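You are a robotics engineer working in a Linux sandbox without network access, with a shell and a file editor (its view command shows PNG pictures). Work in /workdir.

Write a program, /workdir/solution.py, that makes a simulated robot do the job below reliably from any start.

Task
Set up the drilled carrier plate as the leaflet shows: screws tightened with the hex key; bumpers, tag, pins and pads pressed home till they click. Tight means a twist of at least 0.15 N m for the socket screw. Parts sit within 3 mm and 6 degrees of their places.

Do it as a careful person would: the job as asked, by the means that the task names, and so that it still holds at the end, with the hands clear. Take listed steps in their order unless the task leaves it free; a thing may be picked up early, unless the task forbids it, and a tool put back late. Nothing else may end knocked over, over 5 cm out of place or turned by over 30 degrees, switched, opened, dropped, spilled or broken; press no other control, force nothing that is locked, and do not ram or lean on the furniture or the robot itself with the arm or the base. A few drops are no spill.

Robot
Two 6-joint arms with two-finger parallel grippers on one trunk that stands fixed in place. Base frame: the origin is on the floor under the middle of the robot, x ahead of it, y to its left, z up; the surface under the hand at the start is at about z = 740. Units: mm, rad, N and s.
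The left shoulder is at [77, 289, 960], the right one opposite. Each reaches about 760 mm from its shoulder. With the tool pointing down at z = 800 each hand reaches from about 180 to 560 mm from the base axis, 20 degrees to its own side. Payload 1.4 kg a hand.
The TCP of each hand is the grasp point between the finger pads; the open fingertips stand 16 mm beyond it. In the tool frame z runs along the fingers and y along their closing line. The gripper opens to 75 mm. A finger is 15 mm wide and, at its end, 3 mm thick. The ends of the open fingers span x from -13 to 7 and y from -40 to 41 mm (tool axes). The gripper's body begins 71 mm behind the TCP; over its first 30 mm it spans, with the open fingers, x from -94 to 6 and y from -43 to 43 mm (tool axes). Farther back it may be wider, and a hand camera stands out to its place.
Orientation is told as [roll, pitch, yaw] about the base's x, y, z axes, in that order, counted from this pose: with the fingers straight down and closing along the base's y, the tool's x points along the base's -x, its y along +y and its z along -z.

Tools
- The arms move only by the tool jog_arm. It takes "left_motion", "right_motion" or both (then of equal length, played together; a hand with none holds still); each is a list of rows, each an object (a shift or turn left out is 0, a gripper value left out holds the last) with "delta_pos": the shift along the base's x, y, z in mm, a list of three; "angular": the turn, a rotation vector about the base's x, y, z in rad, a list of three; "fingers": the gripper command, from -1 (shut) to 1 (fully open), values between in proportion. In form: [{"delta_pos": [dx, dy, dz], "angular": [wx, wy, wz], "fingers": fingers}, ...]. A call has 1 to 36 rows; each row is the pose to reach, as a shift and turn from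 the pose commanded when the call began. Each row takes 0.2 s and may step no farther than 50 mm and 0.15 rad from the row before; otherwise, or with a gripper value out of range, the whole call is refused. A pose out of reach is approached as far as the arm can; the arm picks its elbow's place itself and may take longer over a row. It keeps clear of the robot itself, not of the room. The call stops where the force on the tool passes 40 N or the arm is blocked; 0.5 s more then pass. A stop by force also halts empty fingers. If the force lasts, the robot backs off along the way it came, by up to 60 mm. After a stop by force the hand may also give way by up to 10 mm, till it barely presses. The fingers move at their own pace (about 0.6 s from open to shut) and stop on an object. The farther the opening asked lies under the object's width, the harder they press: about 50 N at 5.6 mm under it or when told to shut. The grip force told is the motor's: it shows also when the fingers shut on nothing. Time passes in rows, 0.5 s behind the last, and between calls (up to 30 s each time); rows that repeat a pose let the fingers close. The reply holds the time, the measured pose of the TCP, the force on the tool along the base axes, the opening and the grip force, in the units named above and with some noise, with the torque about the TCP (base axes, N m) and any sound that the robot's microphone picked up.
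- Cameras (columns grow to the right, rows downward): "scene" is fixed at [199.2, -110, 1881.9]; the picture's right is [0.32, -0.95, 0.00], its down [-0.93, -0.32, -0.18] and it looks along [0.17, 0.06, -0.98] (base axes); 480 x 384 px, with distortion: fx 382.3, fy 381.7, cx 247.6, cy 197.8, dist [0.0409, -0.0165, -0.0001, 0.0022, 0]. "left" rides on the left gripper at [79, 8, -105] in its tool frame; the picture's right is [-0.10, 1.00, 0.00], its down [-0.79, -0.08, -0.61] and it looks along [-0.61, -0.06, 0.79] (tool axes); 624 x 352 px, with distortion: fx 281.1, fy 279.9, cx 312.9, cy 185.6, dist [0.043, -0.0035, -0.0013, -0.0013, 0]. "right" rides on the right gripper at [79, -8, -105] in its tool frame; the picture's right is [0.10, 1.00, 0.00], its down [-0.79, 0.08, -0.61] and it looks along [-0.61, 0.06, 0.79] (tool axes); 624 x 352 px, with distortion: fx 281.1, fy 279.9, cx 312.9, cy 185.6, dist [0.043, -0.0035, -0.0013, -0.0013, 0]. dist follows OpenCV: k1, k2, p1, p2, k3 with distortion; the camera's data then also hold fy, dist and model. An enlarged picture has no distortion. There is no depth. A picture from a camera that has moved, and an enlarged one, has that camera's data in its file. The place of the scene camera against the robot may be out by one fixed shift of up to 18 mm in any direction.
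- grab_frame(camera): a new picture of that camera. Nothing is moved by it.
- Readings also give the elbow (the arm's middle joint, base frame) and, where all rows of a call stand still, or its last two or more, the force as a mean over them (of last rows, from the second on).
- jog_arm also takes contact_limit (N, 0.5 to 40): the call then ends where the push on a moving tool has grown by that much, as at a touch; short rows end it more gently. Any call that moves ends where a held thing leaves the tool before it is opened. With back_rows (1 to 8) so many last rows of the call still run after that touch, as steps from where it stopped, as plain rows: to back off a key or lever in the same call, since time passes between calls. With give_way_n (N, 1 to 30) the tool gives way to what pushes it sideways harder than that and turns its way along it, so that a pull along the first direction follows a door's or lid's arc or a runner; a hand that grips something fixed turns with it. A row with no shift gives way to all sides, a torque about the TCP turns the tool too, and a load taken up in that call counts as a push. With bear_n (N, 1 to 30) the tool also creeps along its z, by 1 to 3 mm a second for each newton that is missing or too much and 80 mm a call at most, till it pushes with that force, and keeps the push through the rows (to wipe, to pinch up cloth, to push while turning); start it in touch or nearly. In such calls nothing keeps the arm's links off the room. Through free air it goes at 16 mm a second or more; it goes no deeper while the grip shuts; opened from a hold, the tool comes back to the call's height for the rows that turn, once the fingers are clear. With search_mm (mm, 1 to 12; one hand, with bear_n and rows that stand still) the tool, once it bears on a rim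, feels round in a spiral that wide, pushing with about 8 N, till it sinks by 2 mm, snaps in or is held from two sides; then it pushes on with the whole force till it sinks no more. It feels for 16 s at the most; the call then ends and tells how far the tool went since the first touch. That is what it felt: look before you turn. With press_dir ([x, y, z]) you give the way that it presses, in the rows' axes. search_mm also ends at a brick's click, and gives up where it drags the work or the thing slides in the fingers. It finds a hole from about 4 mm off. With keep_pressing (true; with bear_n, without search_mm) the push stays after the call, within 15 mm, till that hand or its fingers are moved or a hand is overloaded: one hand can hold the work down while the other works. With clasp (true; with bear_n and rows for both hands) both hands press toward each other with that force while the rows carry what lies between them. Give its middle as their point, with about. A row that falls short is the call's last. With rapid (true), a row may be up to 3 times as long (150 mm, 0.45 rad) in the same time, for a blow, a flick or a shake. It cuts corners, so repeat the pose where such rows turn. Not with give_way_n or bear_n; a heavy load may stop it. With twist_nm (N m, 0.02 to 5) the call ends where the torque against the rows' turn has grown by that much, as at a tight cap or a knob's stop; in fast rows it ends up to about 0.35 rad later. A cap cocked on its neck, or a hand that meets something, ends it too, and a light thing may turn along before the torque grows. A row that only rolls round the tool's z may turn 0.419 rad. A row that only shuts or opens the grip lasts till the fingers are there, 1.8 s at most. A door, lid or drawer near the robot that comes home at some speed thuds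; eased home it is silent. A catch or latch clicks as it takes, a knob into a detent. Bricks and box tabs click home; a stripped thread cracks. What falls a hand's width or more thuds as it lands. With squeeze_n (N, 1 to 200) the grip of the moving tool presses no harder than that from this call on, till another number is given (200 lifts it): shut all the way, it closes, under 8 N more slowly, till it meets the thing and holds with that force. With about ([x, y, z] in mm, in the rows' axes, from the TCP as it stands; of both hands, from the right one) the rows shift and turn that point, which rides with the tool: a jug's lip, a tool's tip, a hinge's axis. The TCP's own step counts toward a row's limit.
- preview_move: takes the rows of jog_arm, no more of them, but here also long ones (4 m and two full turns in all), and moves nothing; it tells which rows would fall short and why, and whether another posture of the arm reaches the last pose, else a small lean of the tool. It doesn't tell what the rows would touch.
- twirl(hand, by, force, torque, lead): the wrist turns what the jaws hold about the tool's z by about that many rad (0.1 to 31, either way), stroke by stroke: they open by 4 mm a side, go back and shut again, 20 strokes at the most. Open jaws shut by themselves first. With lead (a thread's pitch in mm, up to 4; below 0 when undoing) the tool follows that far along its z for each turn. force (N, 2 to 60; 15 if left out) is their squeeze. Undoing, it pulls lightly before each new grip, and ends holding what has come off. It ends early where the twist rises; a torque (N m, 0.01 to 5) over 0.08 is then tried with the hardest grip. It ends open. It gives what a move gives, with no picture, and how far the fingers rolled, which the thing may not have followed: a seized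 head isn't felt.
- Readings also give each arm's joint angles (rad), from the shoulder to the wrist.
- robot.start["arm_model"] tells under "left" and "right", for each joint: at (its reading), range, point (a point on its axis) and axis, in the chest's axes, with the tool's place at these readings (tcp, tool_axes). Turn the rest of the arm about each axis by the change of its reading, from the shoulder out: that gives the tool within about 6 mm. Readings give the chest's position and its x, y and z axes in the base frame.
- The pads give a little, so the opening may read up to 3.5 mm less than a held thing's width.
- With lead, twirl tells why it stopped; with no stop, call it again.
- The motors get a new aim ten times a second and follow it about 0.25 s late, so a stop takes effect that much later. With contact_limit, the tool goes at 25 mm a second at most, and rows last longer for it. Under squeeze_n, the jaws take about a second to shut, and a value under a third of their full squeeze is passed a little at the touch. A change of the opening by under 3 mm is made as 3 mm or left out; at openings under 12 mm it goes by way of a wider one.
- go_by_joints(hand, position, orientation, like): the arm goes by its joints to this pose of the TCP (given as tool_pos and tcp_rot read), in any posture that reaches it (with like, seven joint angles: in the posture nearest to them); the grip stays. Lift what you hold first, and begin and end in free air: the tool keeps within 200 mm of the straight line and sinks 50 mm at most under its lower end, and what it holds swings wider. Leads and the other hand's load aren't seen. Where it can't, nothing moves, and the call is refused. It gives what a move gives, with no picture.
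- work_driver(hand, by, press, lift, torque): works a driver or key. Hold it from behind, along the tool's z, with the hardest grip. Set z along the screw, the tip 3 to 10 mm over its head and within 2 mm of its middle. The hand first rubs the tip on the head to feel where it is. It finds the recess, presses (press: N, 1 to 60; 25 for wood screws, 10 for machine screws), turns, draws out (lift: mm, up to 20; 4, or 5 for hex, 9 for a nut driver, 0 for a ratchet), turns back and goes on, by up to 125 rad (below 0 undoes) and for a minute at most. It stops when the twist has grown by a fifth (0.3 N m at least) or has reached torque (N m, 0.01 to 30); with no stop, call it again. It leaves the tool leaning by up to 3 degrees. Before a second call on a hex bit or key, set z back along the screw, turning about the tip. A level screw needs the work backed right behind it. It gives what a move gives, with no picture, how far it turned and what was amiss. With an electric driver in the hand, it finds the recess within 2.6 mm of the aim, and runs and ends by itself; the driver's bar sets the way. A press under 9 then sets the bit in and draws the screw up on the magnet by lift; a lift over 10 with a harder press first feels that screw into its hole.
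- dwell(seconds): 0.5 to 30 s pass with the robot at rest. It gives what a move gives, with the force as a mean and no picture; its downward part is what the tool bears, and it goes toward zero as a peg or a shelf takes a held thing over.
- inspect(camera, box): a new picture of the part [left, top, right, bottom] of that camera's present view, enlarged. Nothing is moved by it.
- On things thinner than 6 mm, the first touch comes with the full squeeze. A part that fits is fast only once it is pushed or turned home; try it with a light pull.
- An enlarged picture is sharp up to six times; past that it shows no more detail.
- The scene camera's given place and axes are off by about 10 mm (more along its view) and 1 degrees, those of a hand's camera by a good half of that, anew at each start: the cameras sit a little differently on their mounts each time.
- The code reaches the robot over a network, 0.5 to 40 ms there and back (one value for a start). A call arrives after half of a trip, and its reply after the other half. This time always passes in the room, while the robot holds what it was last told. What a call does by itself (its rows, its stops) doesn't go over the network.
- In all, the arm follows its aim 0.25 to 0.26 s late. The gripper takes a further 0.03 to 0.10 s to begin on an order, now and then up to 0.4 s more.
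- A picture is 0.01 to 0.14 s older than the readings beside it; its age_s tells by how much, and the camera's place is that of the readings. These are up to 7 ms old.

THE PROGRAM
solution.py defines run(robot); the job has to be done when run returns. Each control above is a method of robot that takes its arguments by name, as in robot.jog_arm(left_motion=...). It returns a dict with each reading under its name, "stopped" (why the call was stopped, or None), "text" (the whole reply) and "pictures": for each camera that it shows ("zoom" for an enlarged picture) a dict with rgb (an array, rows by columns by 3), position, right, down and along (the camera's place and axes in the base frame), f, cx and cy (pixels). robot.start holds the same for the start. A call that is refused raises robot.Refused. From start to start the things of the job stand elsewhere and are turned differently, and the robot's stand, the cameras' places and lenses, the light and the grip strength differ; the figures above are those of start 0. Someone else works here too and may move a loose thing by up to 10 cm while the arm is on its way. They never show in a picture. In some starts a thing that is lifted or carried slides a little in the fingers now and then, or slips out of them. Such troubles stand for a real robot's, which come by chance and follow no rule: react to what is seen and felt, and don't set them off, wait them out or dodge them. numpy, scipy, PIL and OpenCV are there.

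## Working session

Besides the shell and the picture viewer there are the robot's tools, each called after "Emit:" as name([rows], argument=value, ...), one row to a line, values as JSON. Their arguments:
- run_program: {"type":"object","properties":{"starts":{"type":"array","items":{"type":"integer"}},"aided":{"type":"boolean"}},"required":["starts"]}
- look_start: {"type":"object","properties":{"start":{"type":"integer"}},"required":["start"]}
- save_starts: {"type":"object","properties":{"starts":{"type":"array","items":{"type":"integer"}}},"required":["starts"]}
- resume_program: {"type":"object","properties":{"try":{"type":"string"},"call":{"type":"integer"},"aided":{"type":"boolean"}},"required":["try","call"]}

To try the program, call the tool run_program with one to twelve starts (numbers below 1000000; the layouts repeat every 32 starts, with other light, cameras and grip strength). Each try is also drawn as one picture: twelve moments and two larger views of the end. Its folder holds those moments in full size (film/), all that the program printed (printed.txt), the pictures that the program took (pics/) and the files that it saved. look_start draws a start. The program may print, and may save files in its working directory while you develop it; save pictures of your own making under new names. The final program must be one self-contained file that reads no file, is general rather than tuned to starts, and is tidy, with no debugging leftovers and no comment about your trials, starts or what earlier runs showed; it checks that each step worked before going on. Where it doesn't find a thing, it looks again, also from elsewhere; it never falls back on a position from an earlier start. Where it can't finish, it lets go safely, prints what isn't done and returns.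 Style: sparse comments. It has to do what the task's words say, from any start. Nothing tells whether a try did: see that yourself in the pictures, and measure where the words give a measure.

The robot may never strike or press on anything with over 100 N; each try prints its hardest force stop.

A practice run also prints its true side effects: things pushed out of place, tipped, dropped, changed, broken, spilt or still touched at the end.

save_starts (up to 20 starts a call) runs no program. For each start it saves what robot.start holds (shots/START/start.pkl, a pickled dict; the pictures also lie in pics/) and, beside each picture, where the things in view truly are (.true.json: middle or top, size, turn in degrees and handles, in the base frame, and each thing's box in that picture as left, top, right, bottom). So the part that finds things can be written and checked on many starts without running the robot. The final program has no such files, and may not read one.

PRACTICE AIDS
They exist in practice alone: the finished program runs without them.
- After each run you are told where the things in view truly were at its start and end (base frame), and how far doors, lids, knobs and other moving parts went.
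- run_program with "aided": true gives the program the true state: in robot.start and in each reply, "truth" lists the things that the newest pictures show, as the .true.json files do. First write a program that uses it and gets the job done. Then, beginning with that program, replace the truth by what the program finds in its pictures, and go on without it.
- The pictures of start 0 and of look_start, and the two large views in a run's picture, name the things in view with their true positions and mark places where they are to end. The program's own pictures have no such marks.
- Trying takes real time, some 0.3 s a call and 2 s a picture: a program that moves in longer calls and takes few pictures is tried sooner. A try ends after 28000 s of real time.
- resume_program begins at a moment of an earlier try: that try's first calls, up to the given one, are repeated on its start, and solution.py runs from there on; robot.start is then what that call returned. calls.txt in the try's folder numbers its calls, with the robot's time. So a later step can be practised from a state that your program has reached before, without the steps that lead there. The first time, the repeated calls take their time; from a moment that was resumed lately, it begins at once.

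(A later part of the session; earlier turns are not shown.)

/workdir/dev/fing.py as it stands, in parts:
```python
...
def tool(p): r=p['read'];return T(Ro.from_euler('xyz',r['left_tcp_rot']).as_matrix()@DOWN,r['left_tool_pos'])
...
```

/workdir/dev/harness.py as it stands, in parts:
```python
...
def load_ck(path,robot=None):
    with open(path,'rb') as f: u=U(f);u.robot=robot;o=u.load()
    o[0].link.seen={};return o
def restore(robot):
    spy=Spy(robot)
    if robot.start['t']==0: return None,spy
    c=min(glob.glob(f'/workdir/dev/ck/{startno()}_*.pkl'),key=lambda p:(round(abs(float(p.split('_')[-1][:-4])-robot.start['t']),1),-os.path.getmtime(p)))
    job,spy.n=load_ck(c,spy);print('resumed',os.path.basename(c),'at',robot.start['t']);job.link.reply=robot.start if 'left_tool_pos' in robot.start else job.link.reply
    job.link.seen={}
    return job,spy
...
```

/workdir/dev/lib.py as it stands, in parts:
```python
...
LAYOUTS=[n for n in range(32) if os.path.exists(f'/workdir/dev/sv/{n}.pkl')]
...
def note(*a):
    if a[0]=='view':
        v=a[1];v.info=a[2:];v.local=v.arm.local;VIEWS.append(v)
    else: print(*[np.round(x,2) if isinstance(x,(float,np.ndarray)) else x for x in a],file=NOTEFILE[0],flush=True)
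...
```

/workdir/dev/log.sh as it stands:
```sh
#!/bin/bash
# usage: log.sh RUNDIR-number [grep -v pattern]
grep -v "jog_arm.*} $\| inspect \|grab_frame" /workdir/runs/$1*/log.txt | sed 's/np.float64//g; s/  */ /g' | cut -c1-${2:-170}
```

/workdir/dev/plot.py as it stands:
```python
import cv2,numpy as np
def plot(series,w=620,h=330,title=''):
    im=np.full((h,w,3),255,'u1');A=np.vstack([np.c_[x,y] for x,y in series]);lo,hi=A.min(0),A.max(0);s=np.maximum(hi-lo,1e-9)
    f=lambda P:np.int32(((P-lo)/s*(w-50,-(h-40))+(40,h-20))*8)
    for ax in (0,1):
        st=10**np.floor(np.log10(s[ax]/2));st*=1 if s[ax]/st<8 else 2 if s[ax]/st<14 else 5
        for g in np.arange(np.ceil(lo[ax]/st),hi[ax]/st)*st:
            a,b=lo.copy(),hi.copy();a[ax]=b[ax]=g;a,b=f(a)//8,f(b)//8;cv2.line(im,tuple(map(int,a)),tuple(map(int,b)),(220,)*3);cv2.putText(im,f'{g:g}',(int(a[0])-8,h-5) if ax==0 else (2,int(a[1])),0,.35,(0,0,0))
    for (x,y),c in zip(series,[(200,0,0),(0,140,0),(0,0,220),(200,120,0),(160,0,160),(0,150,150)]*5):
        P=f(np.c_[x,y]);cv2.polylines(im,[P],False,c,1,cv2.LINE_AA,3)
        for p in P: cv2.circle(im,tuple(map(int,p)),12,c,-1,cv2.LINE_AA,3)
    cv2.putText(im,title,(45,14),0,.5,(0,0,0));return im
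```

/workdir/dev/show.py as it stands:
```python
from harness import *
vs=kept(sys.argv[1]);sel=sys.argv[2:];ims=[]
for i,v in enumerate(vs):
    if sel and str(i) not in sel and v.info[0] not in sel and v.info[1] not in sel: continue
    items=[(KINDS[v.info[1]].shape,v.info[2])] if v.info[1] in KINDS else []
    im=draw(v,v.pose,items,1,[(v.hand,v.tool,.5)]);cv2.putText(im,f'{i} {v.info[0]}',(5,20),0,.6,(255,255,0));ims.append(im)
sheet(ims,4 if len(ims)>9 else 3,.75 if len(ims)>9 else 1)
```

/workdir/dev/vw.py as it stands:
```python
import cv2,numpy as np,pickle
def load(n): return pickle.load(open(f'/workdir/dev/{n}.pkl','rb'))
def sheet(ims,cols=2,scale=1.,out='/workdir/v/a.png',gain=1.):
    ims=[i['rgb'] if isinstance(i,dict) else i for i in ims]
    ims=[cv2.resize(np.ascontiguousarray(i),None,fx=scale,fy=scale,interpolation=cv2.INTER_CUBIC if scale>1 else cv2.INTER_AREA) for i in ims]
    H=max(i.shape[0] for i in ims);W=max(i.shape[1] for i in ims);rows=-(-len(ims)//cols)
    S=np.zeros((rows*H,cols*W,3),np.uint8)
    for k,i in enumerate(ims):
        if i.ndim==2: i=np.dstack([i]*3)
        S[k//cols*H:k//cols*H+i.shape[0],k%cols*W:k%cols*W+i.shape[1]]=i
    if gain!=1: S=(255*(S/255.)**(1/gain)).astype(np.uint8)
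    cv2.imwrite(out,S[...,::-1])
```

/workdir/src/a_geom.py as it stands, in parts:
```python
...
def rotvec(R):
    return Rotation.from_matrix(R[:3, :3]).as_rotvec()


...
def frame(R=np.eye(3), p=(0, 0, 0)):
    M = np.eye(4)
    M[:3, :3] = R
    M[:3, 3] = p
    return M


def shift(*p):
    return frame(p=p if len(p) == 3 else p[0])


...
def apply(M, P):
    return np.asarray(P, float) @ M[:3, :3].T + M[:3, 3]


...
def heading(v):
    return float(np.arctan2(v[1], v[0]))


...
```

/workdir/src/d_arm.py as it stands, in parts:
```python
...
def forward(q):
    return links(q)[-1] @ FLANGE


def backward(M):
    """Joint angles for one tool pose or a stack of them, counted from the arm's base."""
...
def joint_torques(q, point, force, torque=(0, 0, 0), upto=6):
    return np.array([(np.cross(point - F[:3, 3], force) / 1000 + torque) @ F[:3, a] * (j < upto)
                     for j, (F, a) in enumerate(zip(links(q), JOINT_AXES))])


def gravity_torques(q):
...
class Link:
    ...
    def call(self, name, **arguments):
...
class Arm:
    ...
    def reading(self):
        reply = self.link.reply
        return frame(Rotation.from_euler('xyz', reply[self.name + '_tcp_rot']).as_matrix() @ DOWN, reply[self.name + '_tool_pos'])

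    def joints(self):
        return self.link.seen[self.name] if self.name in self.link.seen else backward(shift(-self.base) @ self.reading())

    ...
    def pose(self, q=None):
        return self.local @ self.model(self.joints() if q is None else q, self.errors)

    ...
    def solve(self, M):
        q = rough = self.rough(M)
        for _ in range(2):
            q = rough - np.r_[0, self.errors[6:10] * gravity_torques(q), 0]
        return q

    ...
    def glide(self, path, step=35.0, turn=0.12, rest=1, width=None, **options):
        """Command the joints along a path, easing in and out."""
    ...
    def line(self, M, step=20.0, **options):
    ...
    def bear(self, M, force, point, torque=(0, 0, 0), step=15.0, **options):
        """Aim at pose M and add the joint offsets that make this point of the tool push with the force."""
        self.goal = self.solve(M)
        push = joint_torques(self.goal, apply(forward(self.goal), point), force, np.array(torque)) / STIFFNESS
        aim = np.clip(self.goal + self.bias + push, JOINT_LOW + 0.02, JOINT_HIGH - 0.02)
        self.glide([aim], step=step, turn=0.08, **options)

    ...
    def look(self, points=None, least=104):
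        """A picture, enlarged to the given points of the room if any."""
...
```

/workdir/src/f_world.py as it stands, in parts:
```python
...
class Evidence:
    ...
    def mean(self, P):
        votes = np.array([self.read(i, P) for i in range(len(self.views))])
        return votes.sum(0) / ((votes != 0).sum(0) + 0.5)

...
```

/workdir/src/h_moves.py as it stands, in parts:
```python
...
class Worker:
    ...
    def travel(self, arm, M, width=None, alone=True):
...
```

```bash
cd /workdir/dev; ./log.sh 016; export OMP_NUM_THREADS=1 OPENBLAS_NUM_THREADS=1; python3 show.py ins0b.pkl wide after; ls ../runs/016_start0/film
```

```text
===== right end guide [('right', False, 50, 30)] lean 30.0 0.87 t 197.3
examine end guide 0.73 0.89 286 [-1.94 0.34 1.84]
examine end guide 0.69 0.77 285 [ 0.04 -1.62 1.32]
miss [-0.94 -0.04 0.41 -0.04 -0.07 0. ]
closed 49.4 50 50.1 [ 0.85 -0.94 1.34 0.17 -0.01 0.1 ]
held end guide 0.64 234 [-1.04 -0.12 0.19 0.19 0.21 -0.3 ]
held end guide 0.63 232 [ 0.06 -0. -0.05 0.02 0.03 -0.13]
plate 0.61 696 [-0.09 2. 1.07 -0. -0.02 0.25]
held end guide 0.64 235 [-0.11 0.01 0.08 -0.04 0.02 0.04]
plate 0.58 604 [-0.03 -0.42 -0.25 -0.02 -0.01 0.02]
hover [-0.57 -0.09 11.58]
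touch [-0.27 -0.21 10.09]
push 2 [-0.35 -0.54 9.88] [ 0.04 -0.13] F [1.8 0.4 4.2] 49.4
push 4 [ 0.54 -0.58 9.5 ] [ 0.04 -0.03] F [-1.6 -0.7 4.7] 49.4
push 7 [ 1.12 -0.19 8.87] [-0.2 0.1] F [0.6 0.7 8. ] 49.4
held end guide 0.62 234 [-0.02 -0. 0.03 -0.01 0.04 0.01]
plate 0.59 578 [ 0.31 -2.63 -1.35 -0.29 0.13 -0.26]
seen -2.49 -1.88 11.11
push 0 [-1.12 -0.11 11.95] [ 0.36 -0.13] F [-0.3 -0.5 0.3] 49.4
held end guide 0.62 234 [ 0.03 -0.01 -0.02 0.02 -0.04 -0.04]
plate 0.59 578 [ 0.64 1.04 1.81 0.28 -0.13 0.03]
held end guide 0.62 235 [-0.02 0.02 0.01 -0.03 0.02 0. ]
plate 0.6 597 [ 0.07 -0.27 -0.73 0.02 -0.01 -0.03]
hover [ 0.04 0.13 13.08]
touch [1.06 0.52 7.51]
push 2 [1.59 0.5 4.32] [ 0.03 -0.31] F [1.3 0.7 0.5] 49.4
push 5 [ 2.15 0.45 -1.02] [-0.38 -0.15] F [1.1 1.2 3.5] 49.4
push 2 [ 1.59 0.67 -0.6 ] [-0.2 -0.28] F [-0.9 0.2 2.8] 49.4
held end guide 0.61 233 [-0.1 0. 0.09 -0.03 0.1 0.01]
plate 0.61 484 [-0.05 -0.34 0.11 -0.07 0.07 -0.06]
seated [ 0.34 -0.18 0.02]
push 0 [ 1.24 0.82 -0.31] [-0. -0.35] F [ 1.2 -0.7 1.1] 49.4
===== left end guide [('right', False, 50, 45)] lean 45.0 2.54 t 242.8
examine end guide 0.53 0.25 266 [-0.01 -0.21 2.33]
examine end guide 0.53 0.26 270 [-0.23 -0.11 0.24]
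miss [ 0.73 -0.08 0.3 -0.06 -0.2 -0. ]
closed 49.4 50 49.9 [ 1.21 0.19 -0.54 0.03 0.51 -0.03]
held end guide 0.57 218 [-0.97 -0.15 1.27 0.03 -1.17 -0.24]
held end guide 0.53 213 [ 0.02 -0. -0. 0. 0.05 -0. ]
plate 0.68 404 [-1.55 0.31 -0.62 -0.13 0.23 0.05]
held end guide 0.48 217 [-0.28 0.02 0.27 -0.04 0.54 0.02]
plate 0.72 316 [-0.34 0.48 0.46 -0.02 0.01 0.13]
hover [-0.33 -0.48 12.11]
touch [ 1.51 -0.35 9.85]
push 2 [ 1.04 -0.23 8.96] [-0.65 0.12] F [1.6 0.3 3. ] 49.4
push 4 [0.86 0.69 8.28] [-0.41 0.03] F [-0.1 -0.1 4.2] 49.4
push 7 [-0.42 -0.08 7.32] [-0.11 -0.14] F [0.3 1.3 8. ] 49.4
push 5 [0.43 0.63 7.89] [-0.28 -0.16] F [-0.2 -0.2 4.4] 49.4
push 8 [-0.36 0.45 6.72] [ 0.02 -0.3 ] F [0. 0.3 9.1] 49.4
push 12 [-1.33 1.56 4.95] [ 0.2 -0.4] F [-1.1 -1.6 11.9] 49.4
165 jog_arm 281.4 {'right_motion': 6} stops so far: 1 | stopped in row 6 (right hand): the arm was blocked; the commanded pose is now the measured one
00_177s.png
01_197s.png
02_197s.png
03_208s.png
04_219s.png
05_232s.png
06_232s.png
07_248s.png
08_262s.png
09_276s.png
10_276s.png
11_281s.png
```

View /workdir/runs/016_start0/film.png

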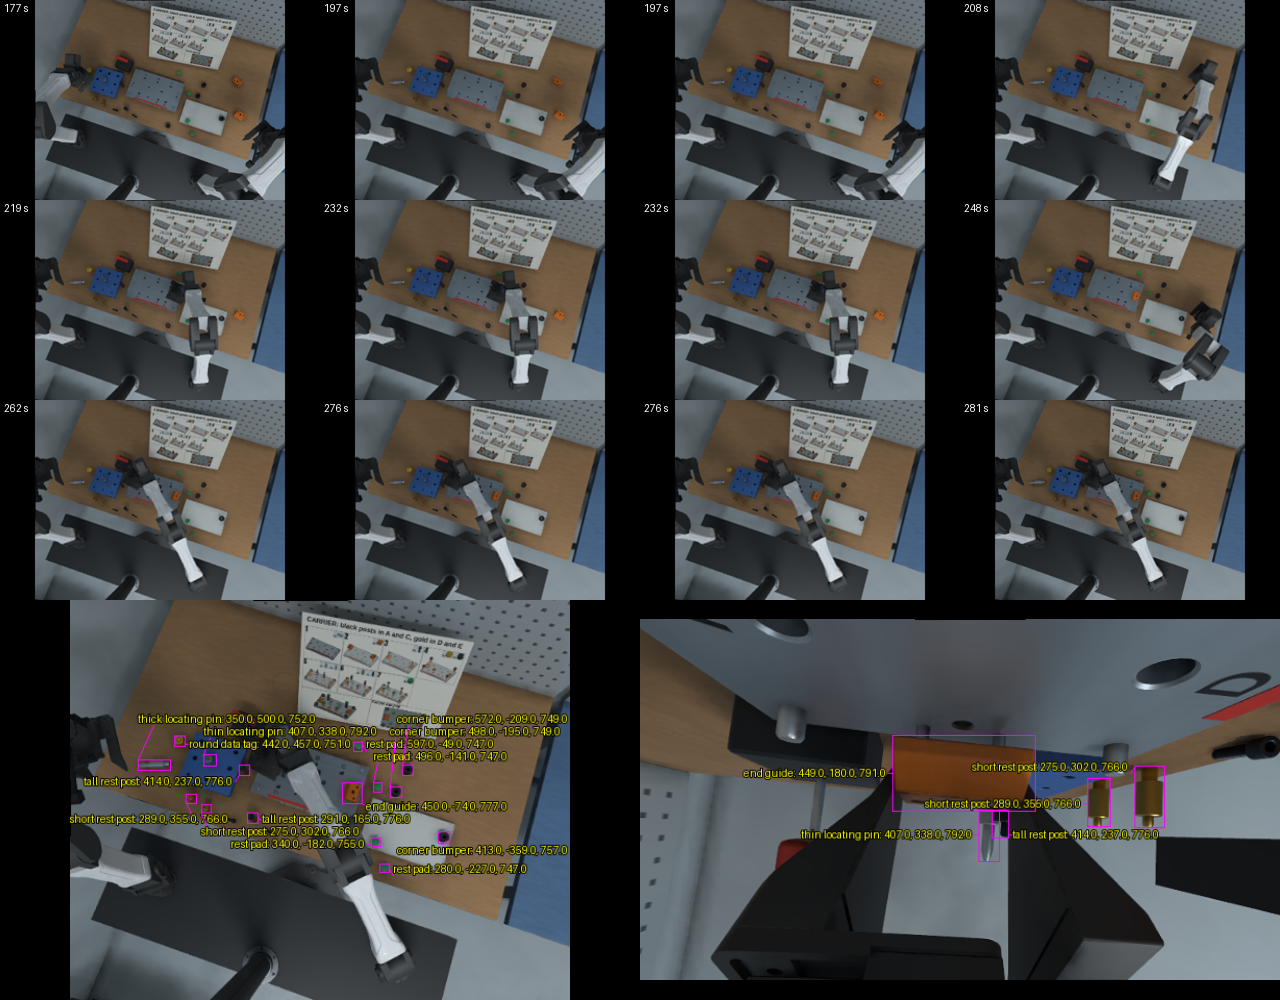

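```bash
cd /workdir/dev; cp drive.py drive_ins.py; cat > drive.py <<'EOF'
def run(robot):
    job,spy=restore(robot);job.__class__=Fitter
    W=job.world;out=[];rng=np.random.default_rng(1);arm=job.arms[1]
    def rec(tag,F):
        c=backward(shift(-arm.base)@arm.sent);a=arm.joints();r=job.link.reply
        for k in range(2):
            v=arm.look();f=fit(PLATE,W.plate,[(v,v.pose)],[3,3,3,.012,.012,.012],shift(v.tool[:3,3]),own_hand)
            out.append(dict(tag=tag,F=F,k=k,cmd=c,reply=a,q=v.joints,model=v.tool,true=W.plate@inv(f.pose)@v.tool,score=f.score,force=r['right_wrist_force']))
            if k==0: job.link.call('dwell',seconds=.6) if len(out)%6==1 else None
            if len(out)%6!=1: break
    spot=apply(W.plate,(25,-60,0));b=heading(spot-arm.base)
    for lean in (0.1,.5,.8):
        R=rz(b)@ry(-lean)@DOWN;tip=np.array([0,0,16.]);at=lambda z:frame(R,spot+z*EZ-R@tip)
        job.travel(arm,at(30),0);g=arm.goal.copy()
        for i in range(18 if lean<.7 else 0):
            arm.glide([g+rng.uniform(-.02,.02,6)*(.7,.7,.7,1.5,1.5,1.5)]);rec(('free',lean),np.zeros(3))
        arm.line(at(6));arm.line(at(-4),step=3);z=apply(arm.pose(),tip)[2]-spot[2]
        try:
            for F in (0,2,4,7,10,7,4,2,4,7,10,12,14,16,18,20,22,25,28,31):
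                f=np.r_[rng.uniform(-.2,.2,2)*min(F,7),-F];arm.bear(at(z),f,tip,rest=2);rec(('press',lean),f)
                note(lean,F,gap(arm.sent,arm.reading()),abs(backward(shift(-arm.base)@arm.sent)-arm.joints()),np.array(job.link.reply['right_wrist_force']))
        except Trouble as e: note('trouble',lean,F,e)
        arm.bear(at(z),0*EZ,tip);arm.line(at(30))
    pickle.dump(out,open('/workdir/dev/flex.pkl','wb'))
EOF
```

```text
(no output)
```

Emit:
resume_program(try="runs/014_start0", call=91)

```text
start 0: the program ran to its end; ended at 362 s after 220 calls; force stops 0; side effects: none; picture: runs/017_start0/film.png
truly, at the start (base frame, mm): tall rest post middle [414.0, 237.0, 776.0], turned -124.0 degrees; tall rest post middle [291.0, 165.0, 776.0], turned 169.0 degrees; short rest post middle [289.0, 355.0, 766.0], turned 116.0 degrees; short rest post middle [275.0, 302.0, 766.0], turned -35.0 degrees; end guide middle [464.0, -449.0, 749.0], turned -19.0 degrees; end guide middle [655.0, -388.0, 749.0], turned 153.0 degrees; rest pad middle [597.0, -49.0, 747.0], turned 4.0 degrees; rest pad middle [496.0, -141.0, 747.0], turned 92.0 degrees; rest pad middle [340.0, -182.0, 755.0], turned 68.0 degrees; rest pad middle [280.0, -227.0, 747.0], turned -113.0 degrees; thin locating pin middle [407.0, 338.0, 792.0], turned -89.0 degrees; thick locating pin middle [350.0, 500.0, 752.0], turned 113.0 degrees; round data tag middle [442.0, 457.0, 751.0], turned 156.0 degrees; corner bumper middle [413.0, -359.0, 757.0], turned 11.0 degrees; corner bumper middle [498.0, -195.0, 749.0], turned 140.0 degrees; corner bumper middle [572.0, -209.0, 749.0], turned -111.0 degrees
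truly, at the end (base frame, mm): tall rest post middle [414.0, 237.0, 776.0], turned -124.0 degrees; tall rest post middle [291.0, 165.0, 776.0], turned 169.0 degrees; short rest post middle [289.0, 355.0, 766.0], turned 116.0 degrees; short rest post middle [275.0, 302.0, 766.0], turned -35.0 degrees; end guide middle [464.0, -449.0, 749.0], turned -19.0 degrees; end guide middle [655.0, -388.0, 749.0], turned 153.0 degrees; rest pad middle [597.0, -49.0, 747.0], turned 4.0 degrees; rest pad middle [496.0, -141.0, 747.0], turned 92.0 degrees; thin locating pin middle [407.0, 338.0, 792.0], turned -89.0 degrees; thick locating pin middle [350.0, 500.0, 752.0], turned 113.0 degrees; round data tag middle [442.0, 457.0, 751.0], turned 156.0 degrees; corner bumper middle [413.0, -359.0, 757.0], turned 11.0 degrees; corner bumper middle [498.0, -195.0, 749.0], turned 140.0 degrees; corner bumper middle [572.0, -209.0, 749.0], turned -111.0 degrees; corner bumper middle [279.0, -86.0, 749.0], turned 45.0 degrees; socket screw middle [271.0, 113.0, 745.0], turned -166.0 degrees
resumed 0_197.3.pkl at 197.3
```

```bash
cd /workdir/dev; export OMP_NUM_THREADS=1 OPENBLAS_NUM_THREADS=1; ./log.sh 017 | awk 'NR>14' | sed 's/\([0-9]\.[0-9][0-9]\)[0-9]*/\1/g' | grep -v dwell | grep -v "^0.[158] [0247] " | cut -c1-130; cat > t41.py <<'EOF'
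from harness import *
D=pickle.load(open('flex.pkl','rb'));job,_=load_ck('ck/0_197.3.pkl');arm=job.arms[1]
print('errors',arm.errors[:10]*1e3)
tip=np.array([0,0,16.])
for tag in dict.fromkeys(d['tag'] for d in D):
    X=[d for d in D if d['tag']==tag];b=rz(-X[0]['q'][0])
    E=np.array([np.r_[b@(apply(d['true'],tip)-apply(d['model'],tip)),1e3*b@rotvec(d['true']@inv(d['model']))] for d in X])
    print(tag,'n',len(X),'mean',E.mean(0),'sd',E.std(0))
    dq=np.array([arm.solve(d['true'])-d['q'] for d in X])*1e3;dc=np.array([d['cmd']-d['q'] for d in X])*1e3
    if tag[0]=='free':
        print(' dq sd',dq.std(0),'dc sd',dc.std(0),'slope',[round(float(np.polyfit(dc[:,j],dq[:,j],1)[0]),2) for j in range(6)],'corr',[round(float(np.corrcoef(dc[:,j],dq[:,j])[0,1]),2) for j in range(6)])
        print(' reply-view',np.std([d['reply']-d['q'] for d in X if d['k']==0],0)*1e3)
        print(' again',np.array([E[i]-E[i-1] for i,d in enumerate(X) if d['k']]).std(0))
    else:
        for d,e,q in zip(X,E,dq):
            if d['k']==0 and tag[1]>.3: print('  ',round(d['F'][2]),'true',b@(apply(d['true'],tip)-apply(X[0]['true'],tip)),'err',e-E[0],'r-v',b@(apply(arm.pose(d['reply']),tip)-apply(d['model'],tip)))
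EOF
python3 t41.py
```

```text
0.1 10 ((43.38), (0.09)) [0. 0.07 0.03 0. 0.01 0. ] [ 1.8 1.4 11.6]
0.1 12 ((48.64), (0.09)) [0. 0.07 0.05 0.02 0. 0. ] [-0.2 -0.3 12.5]
0.1 14 ((50.50), (0.05)) [0. 0.08 0.05 0.07 0.01 0. ] [-0.3 0. 14.4]
0.1 16 ((59.41), (0.07)) [0. 0.09 0.06 0.07 0.01 0. ] [-0.3 -1.5 15.7]
0.1 18 ((67.17), (0.10)) [0. 0.1 0.06 0.06 0. 0. ] [-0.8 -0.5 17.5]
0.1 20 ((76.43), (0.12)) [0. 0.11 0.08 0.06 0.01 0.01] [ 0.2 0.7 19. ]
0.1 22 ((88.50), (0.18)) [0. 0.14 0.07 0.01 0. 0. ] [ 0.5 0.5 20.1]
0.1 25 ((98.83), (0.21)) [0. 0.15 0.07 0.01 0.02 0.01] [-0.7 2. 24.1]
0.1 28 ((104.23), (0.18)) [0. 0.17 0.07 0.06 0. 0. ] [-1. -0.9 27.6]
185 jog_arm 262.6 {'right_motion': 3} stops so far: 1 | stopped in row 3 (right hand): the arm was blocked (hand on something outs
trouble 0.1 31 stopped in row 3 (right hand): the arm was blocked (hand on something outside); the commanded pose is now the measu
0.5 10 ((64.39), (0.17)) [0.01 0.06 0.05 0.07 0.02 0.01] [-1.9 -0.3 16.3]
0.5 10 ((55.16), (0.14)) [0.01 0.06 0.04 0.04 0.01 0. ] [-4.2 -2.3 14.6]
0.5 12 ((86.73), (0.25)) [0. 0.07 0.07 0.11 0. 0. ] [-3.3 -2. 17.8]
0.5 14 ((92.77), (0.26)) [0.01 0.08 0.07 0.12 0.02 0.01] [-2.6 -0.6 18.9]
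0.5 16 ((95.62), (0.26)) [0.01 0.09 0.07 0.1 0. 0. ] [-2.1 -1.7 22.1]
0.5 18 ((112.66), (0.32)) [0. 0.11 0.08 0.14 0.02 0. ] [-1.4 -1.1 22.2]
0.5 20 ((111.99), (0.30)) [0. 0.11 0.09 0.11 0. 0. ] [-3.6 -3.5 25.1]
0.5 22 ((122.41), (0.34)) [0. 0.12 0.09 0.14 0. 0. ] [-2.1 -1.5 25. ]
0.5 25 ((153.15), (0.47)) [0.01 0.14 0.11 0.23 0.01 0. ] [-0.2 0.1 28. ]
277 jog_arm 328.5 {'right_motion': 3} stops so far: 2 | stopped in row 3 (right hand): the arm was blocked (hand on something outs
trouble 0.5 28 stopped in row 3 (right hand): the arm was blocked (hand on something outside); the commanded pose is now the measu
0.8 10 ((85.22), (0.25)) [0. 0.05 0.05 0.16 0.01 0. ] [-0.8 -0.5 13. ]
0.8 10 ((83.30), (0.25)) [0. 0.05 0.05 0.15 0. 0. ] [ 0. -0.5 12.2]
309 jog_arm 359.1 {'right_motion': 5} stops so far: 3 | stopped in row 5 (right hand): the arm was blocked (hand on something outs
trouble 0.8 12 stopped in row 5 (right hand): the arm was blocked (hand on something outside); the commanded pose is now the measu
errors [-18.28 -17.74   3.59   0.2  -17.99 -58.36   1.19   1.5    7.87  -1.27]
('free', 0.1) n 22 mean [-0.39  0.25 -0.36 -0.16  0.09  0.74] sd [0.25 0.95 0.38 1.83 1.03 2.72]
 dq sd [1.71 4.66 9.44 5.3  1.99 1.83] dc sd [ 2.36  9.68 25.25 14.98  5.86  3.27] slope [-0.58, 0.1, -0.0, 0.03, -0.13, -0.33] corr [-0.81, 0.21, -0.01, 0.07, -0.4, -0.58]
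 reply-view [0.31 4.07 7.89 4.5  0.71 0.79]
 again [0.12 0.2  0.29 0.25 0.95 0.3 ]
('press', 0.1) n 23 mean [ 0.61  0.42  1.64  1.81 -6.53  1.16] sd [0.99 0.92 1.79 1.38 4.57 1.39]
('free', 0.5) n 21 mean [ 0.45 -0.19 -0.49  0.92 -2.13  0.41] sd [0.17 1.02 0.24 1.21 0.73 2.16]
 dq sd [1.99 1.02 1.62 1.34 1.47 0.68] dc sd [2.2  6.8  5.17 4.2  4.9  3.11] slope [-0.57, -0.08, 0.08, -0.12, -0.21, -0.09] corr [-0.63, -0.51, 0.26, -0.38, -0.71, -0.43]
 reply-view [0.36 0.68 1.38 1.63 0.73 0.65]
 again [0.07 0.41 0.19 0.76 0.49 0.18]
('press', 0.5) n 22 mean [ 1.65 -0.14  1.91 -0.5  -8.94 -1.18] sd [1.09 1.29 1.78 3.21 5.73 3.17]
   0 true [0. 0. 0.] err [0. 0. 0. 0. 0. 0.] r-v [-0.4  -0.4  -0.63]
   -2 true [ 0.01  0.01 -0.02] err [ 0.44 -0.28  0.65 -1.8  -2.28  0.86] r-v [-0.49 -0.44 -0.67]
   -4 true [ 0.01 -0.   -0.01] err [ 0.56 -1.26  0.85 -1.71 -2.45 -1.92] r-v [-0.37 -0.44 -0.59]
   -7 true [ 0.04  0.   -0.03] err [ 1.7   0.33  1.78  2.13 -6.45  1.39] r-v [-0.24 -0.57 -0.62]
   -10 true [ 0.02  0.01 -0.03] err [ 1.52  1.23  2.11  3.17 -7.03  1.41] r-v [-0.34 -0.24 -0.6 ]
   -7 true [ 0.05  0.01 -0.02] err [ 1.12 -3.36  1.49 -3.42 -4.71 -6.58] r-v [-0.39 -0.3  -0.56]
   -4 true [ 0.05  0.01 -0.02] err [ 0.72  0.05  0.85  1.6  -2.5   0.05] r-v [-0.19 -0.4  -0.57]
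   -2 true [ 0.07  0.01 -0.02] err [ 0.49 -1.57  0.47  0.13 -1.7  -2.87] r-v [-0.41 -0.43 -0.47]
   -4 true [ 0.08 -0.01 -0.03] err [ 0.61 -2.43  0.7  -1.08 -2.08 -4.58] r-v [-0.39 -0.66 -0.64]
   -7 true [ 0.07  0.01 -0.02] err [ 1.66  0.5   1.73  2.42 -6.22  1.19] r-v [-0.17 -0.36 -0.59]
   -10 true [ 0.08  0.03 -0.03] err [ 1.27 -0.23  2.13  1.75 -6.46 -0.53] r-v [-0.21 -0.26 -0.49]
   -12 true [ 0.09  0.01 -0.06] err [  3.32  -0.52   3.23   0.33 -14.05  -1.77] r-v [-0.23 -0.61 -0.6 ]
   -14 true [ 0.07  0.01 -0.05] err [  3.18   0.43   3.58   1.24 -13.19  -0.21] r-v [-0.3  -0.69 -0.53]
   -16 true [ 0.1  -0.   -0.06] err [  2.68  -1.73   3.57  -0.21 -11.49  -3.36] r-v [-0.18 -0.42 -0.66]
   -18 true [-4.51  3.38 -1.87] err [ 1.04 -0.64  3.6  -3.52  7.07 -8.35] r-v [-0.36 -0.68 -0.46]
   -20 true [ 0.12 -0.01 -0.1 ] err [  3.48  -2.6    4.46  -2.09 -16.19  -5.54] r-v [-0.59 -0.22 -0.56]
   -22 true [ -6.97   1.69 -10.98] err [ 0.8   0.04 -1.68 -9.93 -3.89 -8.88] r-v [-0.46 -0.39 -0.63]
   -25 true [ -9.35  -0.84 -15.07] err [ 0.44 -1.74 -2.61  6.93  0.64 -2.71] r-v [-0.47 -0.48 -0.44]
('press', 0.8) n 13 mean [  2.1   -0.47   2.44  -1.93 -11.09  -2.21] sd [0.95 0.93 1.2  0.82 4.68 1.72]
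   0 true [0. 0. 0.] err [0. 0. 0. 0. 0. 0.] r-v [ 0.15 -0.45 -1.24]
   -2 true [-0.04  1.39 -0.02] err [ 0.43  0.18  0.86  0.14 -2.05 -0.2 ] r-v [ 0.26 -0.49 -0.71]
   -4 true [-0.25  1.59 -0.06] err [ 1.05  0.34  1.57 -0.23 -4.65  1.13] r-v [ 0.3  -0.54 -1.11]
   -7 true [-0.29  2.08 -0.09] err [ 1.79 -0.73  2.67 -1.76 -9.1  -1.94] r-v [ 0.1  -0.24 -1.05]
   -10 true [ 1.75  2.11 -0.04] err [  2.88   1.14   4.06  -1.26 -15.21   1.32] r-v [-0.34 -0.17 -1.07]
   -7 true [ 1.77  2.23 -0.02] err [ 1.86  0.02  2.64 -1.15 -9.25 -0.49] r-v [ 0.15 -0.22 -1.17]
   -4 true [1.56 0.37 0.01] err [ 0.5   1.82  1.26  0.87 -3.3   2.99] r-v [-0.24 -0.19 -0.89]
   -2 true [ 0.98  0.15 -0.03] err [ 0.23  1.64  0.86  0.06 -1.55  2.62] r-v [-0.28 -0.23 -0.75]
   -4 true [ 0.7   1.53 -0.03] err [ 0.57  0.23  1.46 -0.94 -4.13  0.01] r-v [-0.34 -0.46 -0.9 ]
   -7 true [ 0.36 -2.61 -0.09] err [ 1.67  1.29  2.48  0.17 -7.5   2.12] r-v [-0.21 -0.45 -0.94]
   -10 true [ 2.84  4.68 -0.08] err [  2.93  -1.43   4.11  -1.97 -14.61  -2.96] r-v [-0.07 -0.33 -0.72]
```

```bash
cd /workdir/dev; export OMP_NUM_THREADS=1 OPENBLAS_NUM_THREADS=1; grep -m3 "grab_frame" ../runs/017_start0/log.txt; grep -m2 inspect ../runs/014_start0/log.txt; cat > t42.py <<'EOF'
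from harness import *
from plot import *
D=pickle.load(open('flex.pkl','rb'));job,_=load_ck('ck/0_197.3.pkl');arm=job.arms[1]
tip=np.array([0,0,16.]);D=[d for d in D if d['k']==0 and d['score']>.5 and abs(apply(d['true'],tip)[2]-768)<60]
D=[d for d in D if not(d['tag'][0]=='press' and apply(d['true'],tip)[2]<766.5)]
tags=list(dict.fromkeys(d['tag'][1] for d in D))
def res(x,show=False):
    R=[]
    for d in D:
        dc=d['cmd']-d['reply'];q=d['q']-x[:6]*1e-3*STIFFNESS*dc-x[6:12]*1e-3*np.tanh(dc/(FRICTION_LAG))
        M=arm.pose(q);b=rz(-q[0]);R.append(np.r_[b@(apply(d['true'],tip)-apply(M,tip)),300*b@rotvec(d['true']@inv(M))])
    R=np.array(R)
    for t in tags:
        k=np.array([d['tag'][1]==t for d in D]);R[k]-=R[k].mean(0)
    if show:
        for t in dict.fromkeys(d['tag'] for d in D): k=np.array([d['tag']==t for d in D]);print(t,k.sum(),R[k].mean(0),R[k].std(0))
    return np.r_[R.ravel(),x*.05]
res(np.zeros(12),1);x=least_squares(res,np.zeros(12),loss='soft_l1').x;print(x);res(x,1)
ims=[]
F=[d for d in D if d['tag']==('free',.5)];G=[d for d in D if d['tag']==('free',.1)]
for j in (0,4,5):
    S=[]
    for X in (F,G):
        dq=np.array([arm.solve(d['true'])-d['q'] for d in X])[:,j]*1e3;dq-=dq.mean();S.append((np.diff([d['q'][j] for d in X])*1e3,dq[1:]))
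    ims.append(plot([(np.sort(a),b[np.argsort(a)]) for a,b in S],title=f'j{j} err vs last motion'))
for j in (0,4,5):
    S=[]
    for X in (F,G):
        dq=np.array([arm.solve(d['true'])-d['q'] for d in X])[:,j]*1e3;dq-=dq.mean();S.append((np.array([d['cmd'][j]-d['reply'][j] for d in X])*1e3,dq))
    ims.append(plot([(np.sort(a),b[np.argsort(a)]) for a,b in S],title=f'j{j} err vs lag'))
sheet(ims,3)
EOF
python3 t42.py
```

```text
94 grab_frame None {'camera': 'right'} 
96 grab_frame None {'camera': 'right'} 
98 grab_frame None {'camera': 'right'} 
4 inspect None {'camera': 'left', 'box': [134, 166, 290, 254]} 
5 inspect None {'camera': 'left', 'box': [312, 154, 468, 242]} 
('free', 0.1) 18 [-0.5  -0.11 -1.   -0.32  0.99 -0.1 ] [0.28 0.99 0.41 0.57 0.32 0.82]
('press', 0.1) 19 [ 0.47  0.1   0.94  0.3  -0.93  0.09] [0.89 0.96 1.7  0.41 1.26 0.44]
('free', 0.5) 18 [-0.6  -0.1  -1.2   0.13  1.05  0.08] [0.18 1.03 0.22 0.37 0.19 0.66]
('press', 0.5) 15 [ 0.71  0.12  1.44 -0.16 -1.26 -0.09] [1.11 1.29 1.29 0.56 1.47 0.75]
('press', 0.8) 11 [ 0.  0. -0. -0.  0.  0.] [0.98 0.96 1.26 0.27 1.47 0.53]
[ 6.51  0.79  0.66  4.89  8.23  2.26  0.24 -0.35 -0.4  -0.57  1.06  0.88]
('free', 0.1) 18 [-0.    0.07  0.23 -0.17  0.24 -0.08] [0.24 0.47 0.34 0.52 0.3  0.46]
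('press', 0.1) 19 [ 0.   -0.07 -0.22  0.16 -0.23  0.08] [0.38 0.62 0.37 0.12 0.41 0.37]
('free', 0.5) 18 [ 0.2  -0.05 -0.09  0.2   0.07  0.13] [0.21 0.79 0.14 0.26 0.15 0.38]
('press', 0.5) 15 [-0.24  0.06  0.11 -0.24 -0.08 -0.15] [0.27 0.79 0.16 0.18 0.29 0.56]
('press', 0.8) 11 [ 0.  0. -0.  0. -0.  0.] [0.2  0.7  0.29 0.2  0.43 0.4 ]
```

View /workdir/v/a.png

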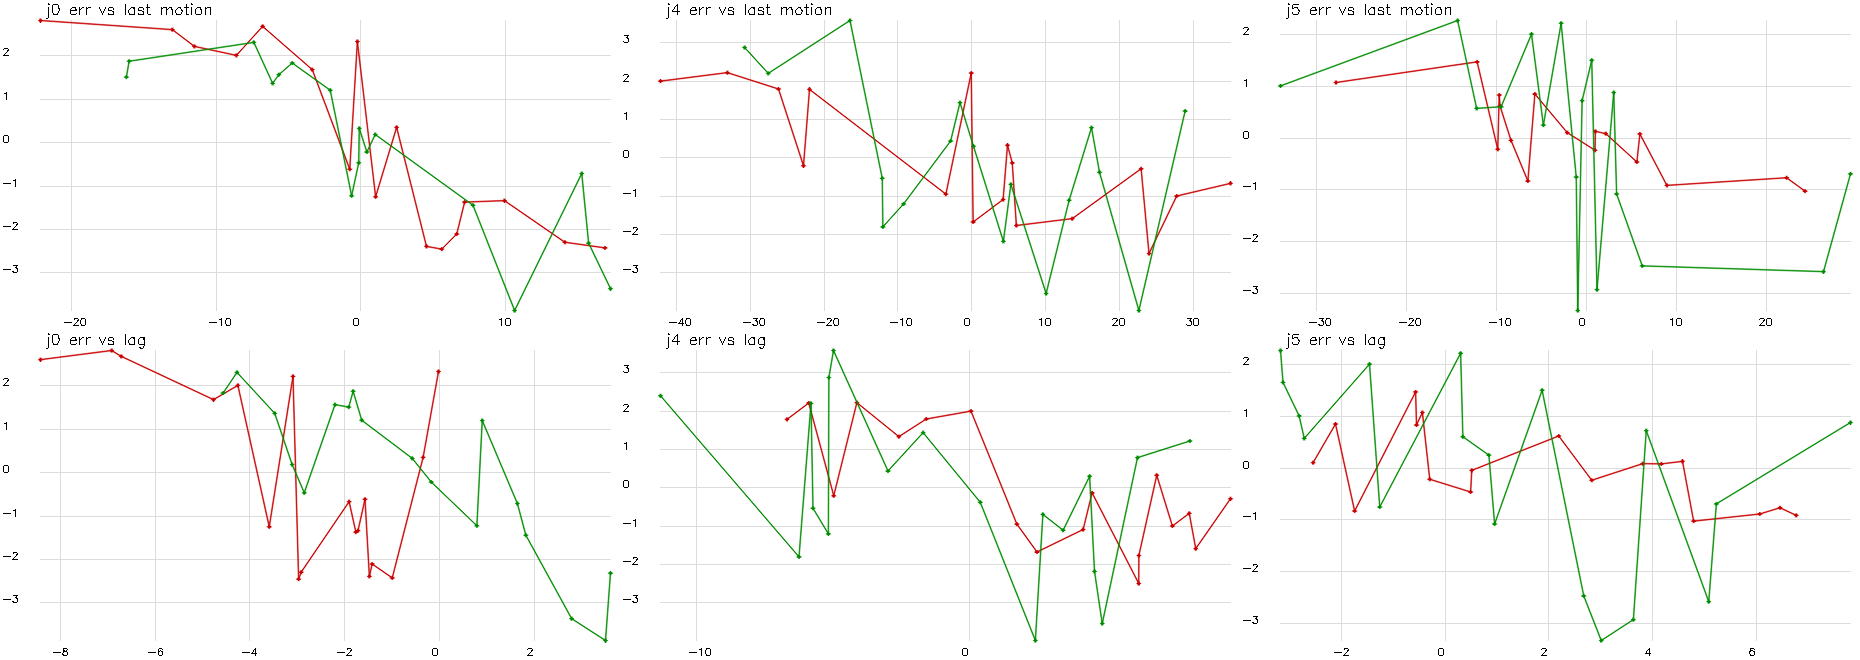

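```bash
cd /workdir/dev; export OMP_NUM_THREADS=1 OPENBLAS_NUM_THREADS=1
python3 -c "
from lib import *
E=[]
for n in LAYOUTS:
    d=pickle.load(open(f'sv/{n}.pkl','rb'))
    if len(d.get('errors',[[]])[0])==22: E+=list(d['errors'])
E=np.array(E);print(len(E));print(np.percentile(E[:,6:10]*1e3,(5,25,50,75,95),axis=0));print(E.mean(0)/ERROR_DOUBT,E.std(0)/ERROR_DOUBT);print(np.corrcoef(E[:,6:10].T),np.corrcoef(E[::2,6],E[1::2,6])[0,1])
print(gravity_torques(np.array([0,.5,0,-1,0,0])),joint_torques(np.array([0,.5,0,-1,0,0]),forward(np.array([0,.5,0,-1,0,0]))[:3,3],np.array([0,0,-10.])))
"
```

```text
58
[[0.67 1.09 4.61 0.35]
 [0.89 2.08 5.02 1.95]
 [1.05 2.68 5.96 3.33]
 [1.15 3.51 6.85 4.18]
 [1.39 4.32 8.07 6.17]]
[ 0.03 -0.24 -0.29  0.12 -0.03  0.15  0.26  0.68  1.51  0.8   0.    0.   -0.66 -0.21 -0.9   0.    0.55  0.01 -1.55 -0.07  0.45 -0.04] [0.49 0.2  0.3  0.99 0.61 0.93 0.06 0.27 0.29 0.46 0.2  0.28 0.53 0.72 0.53 0.02 1.05 0.42 0.61 0.19 0.34 0.25]
[[ 1.    0.01  0.06 -0.2 ]
 [ 0.01  1.   -0.25 -0.14]
 [ 0.06 -0.25  1.   -0.42]
 [-0.2  -0.14 -0.42  1.  ]] 0.28804233827834536
[9.45 5.5  0.7  0.  ] [0.   4.47 3.2  0.77 0.   0.  ]
```

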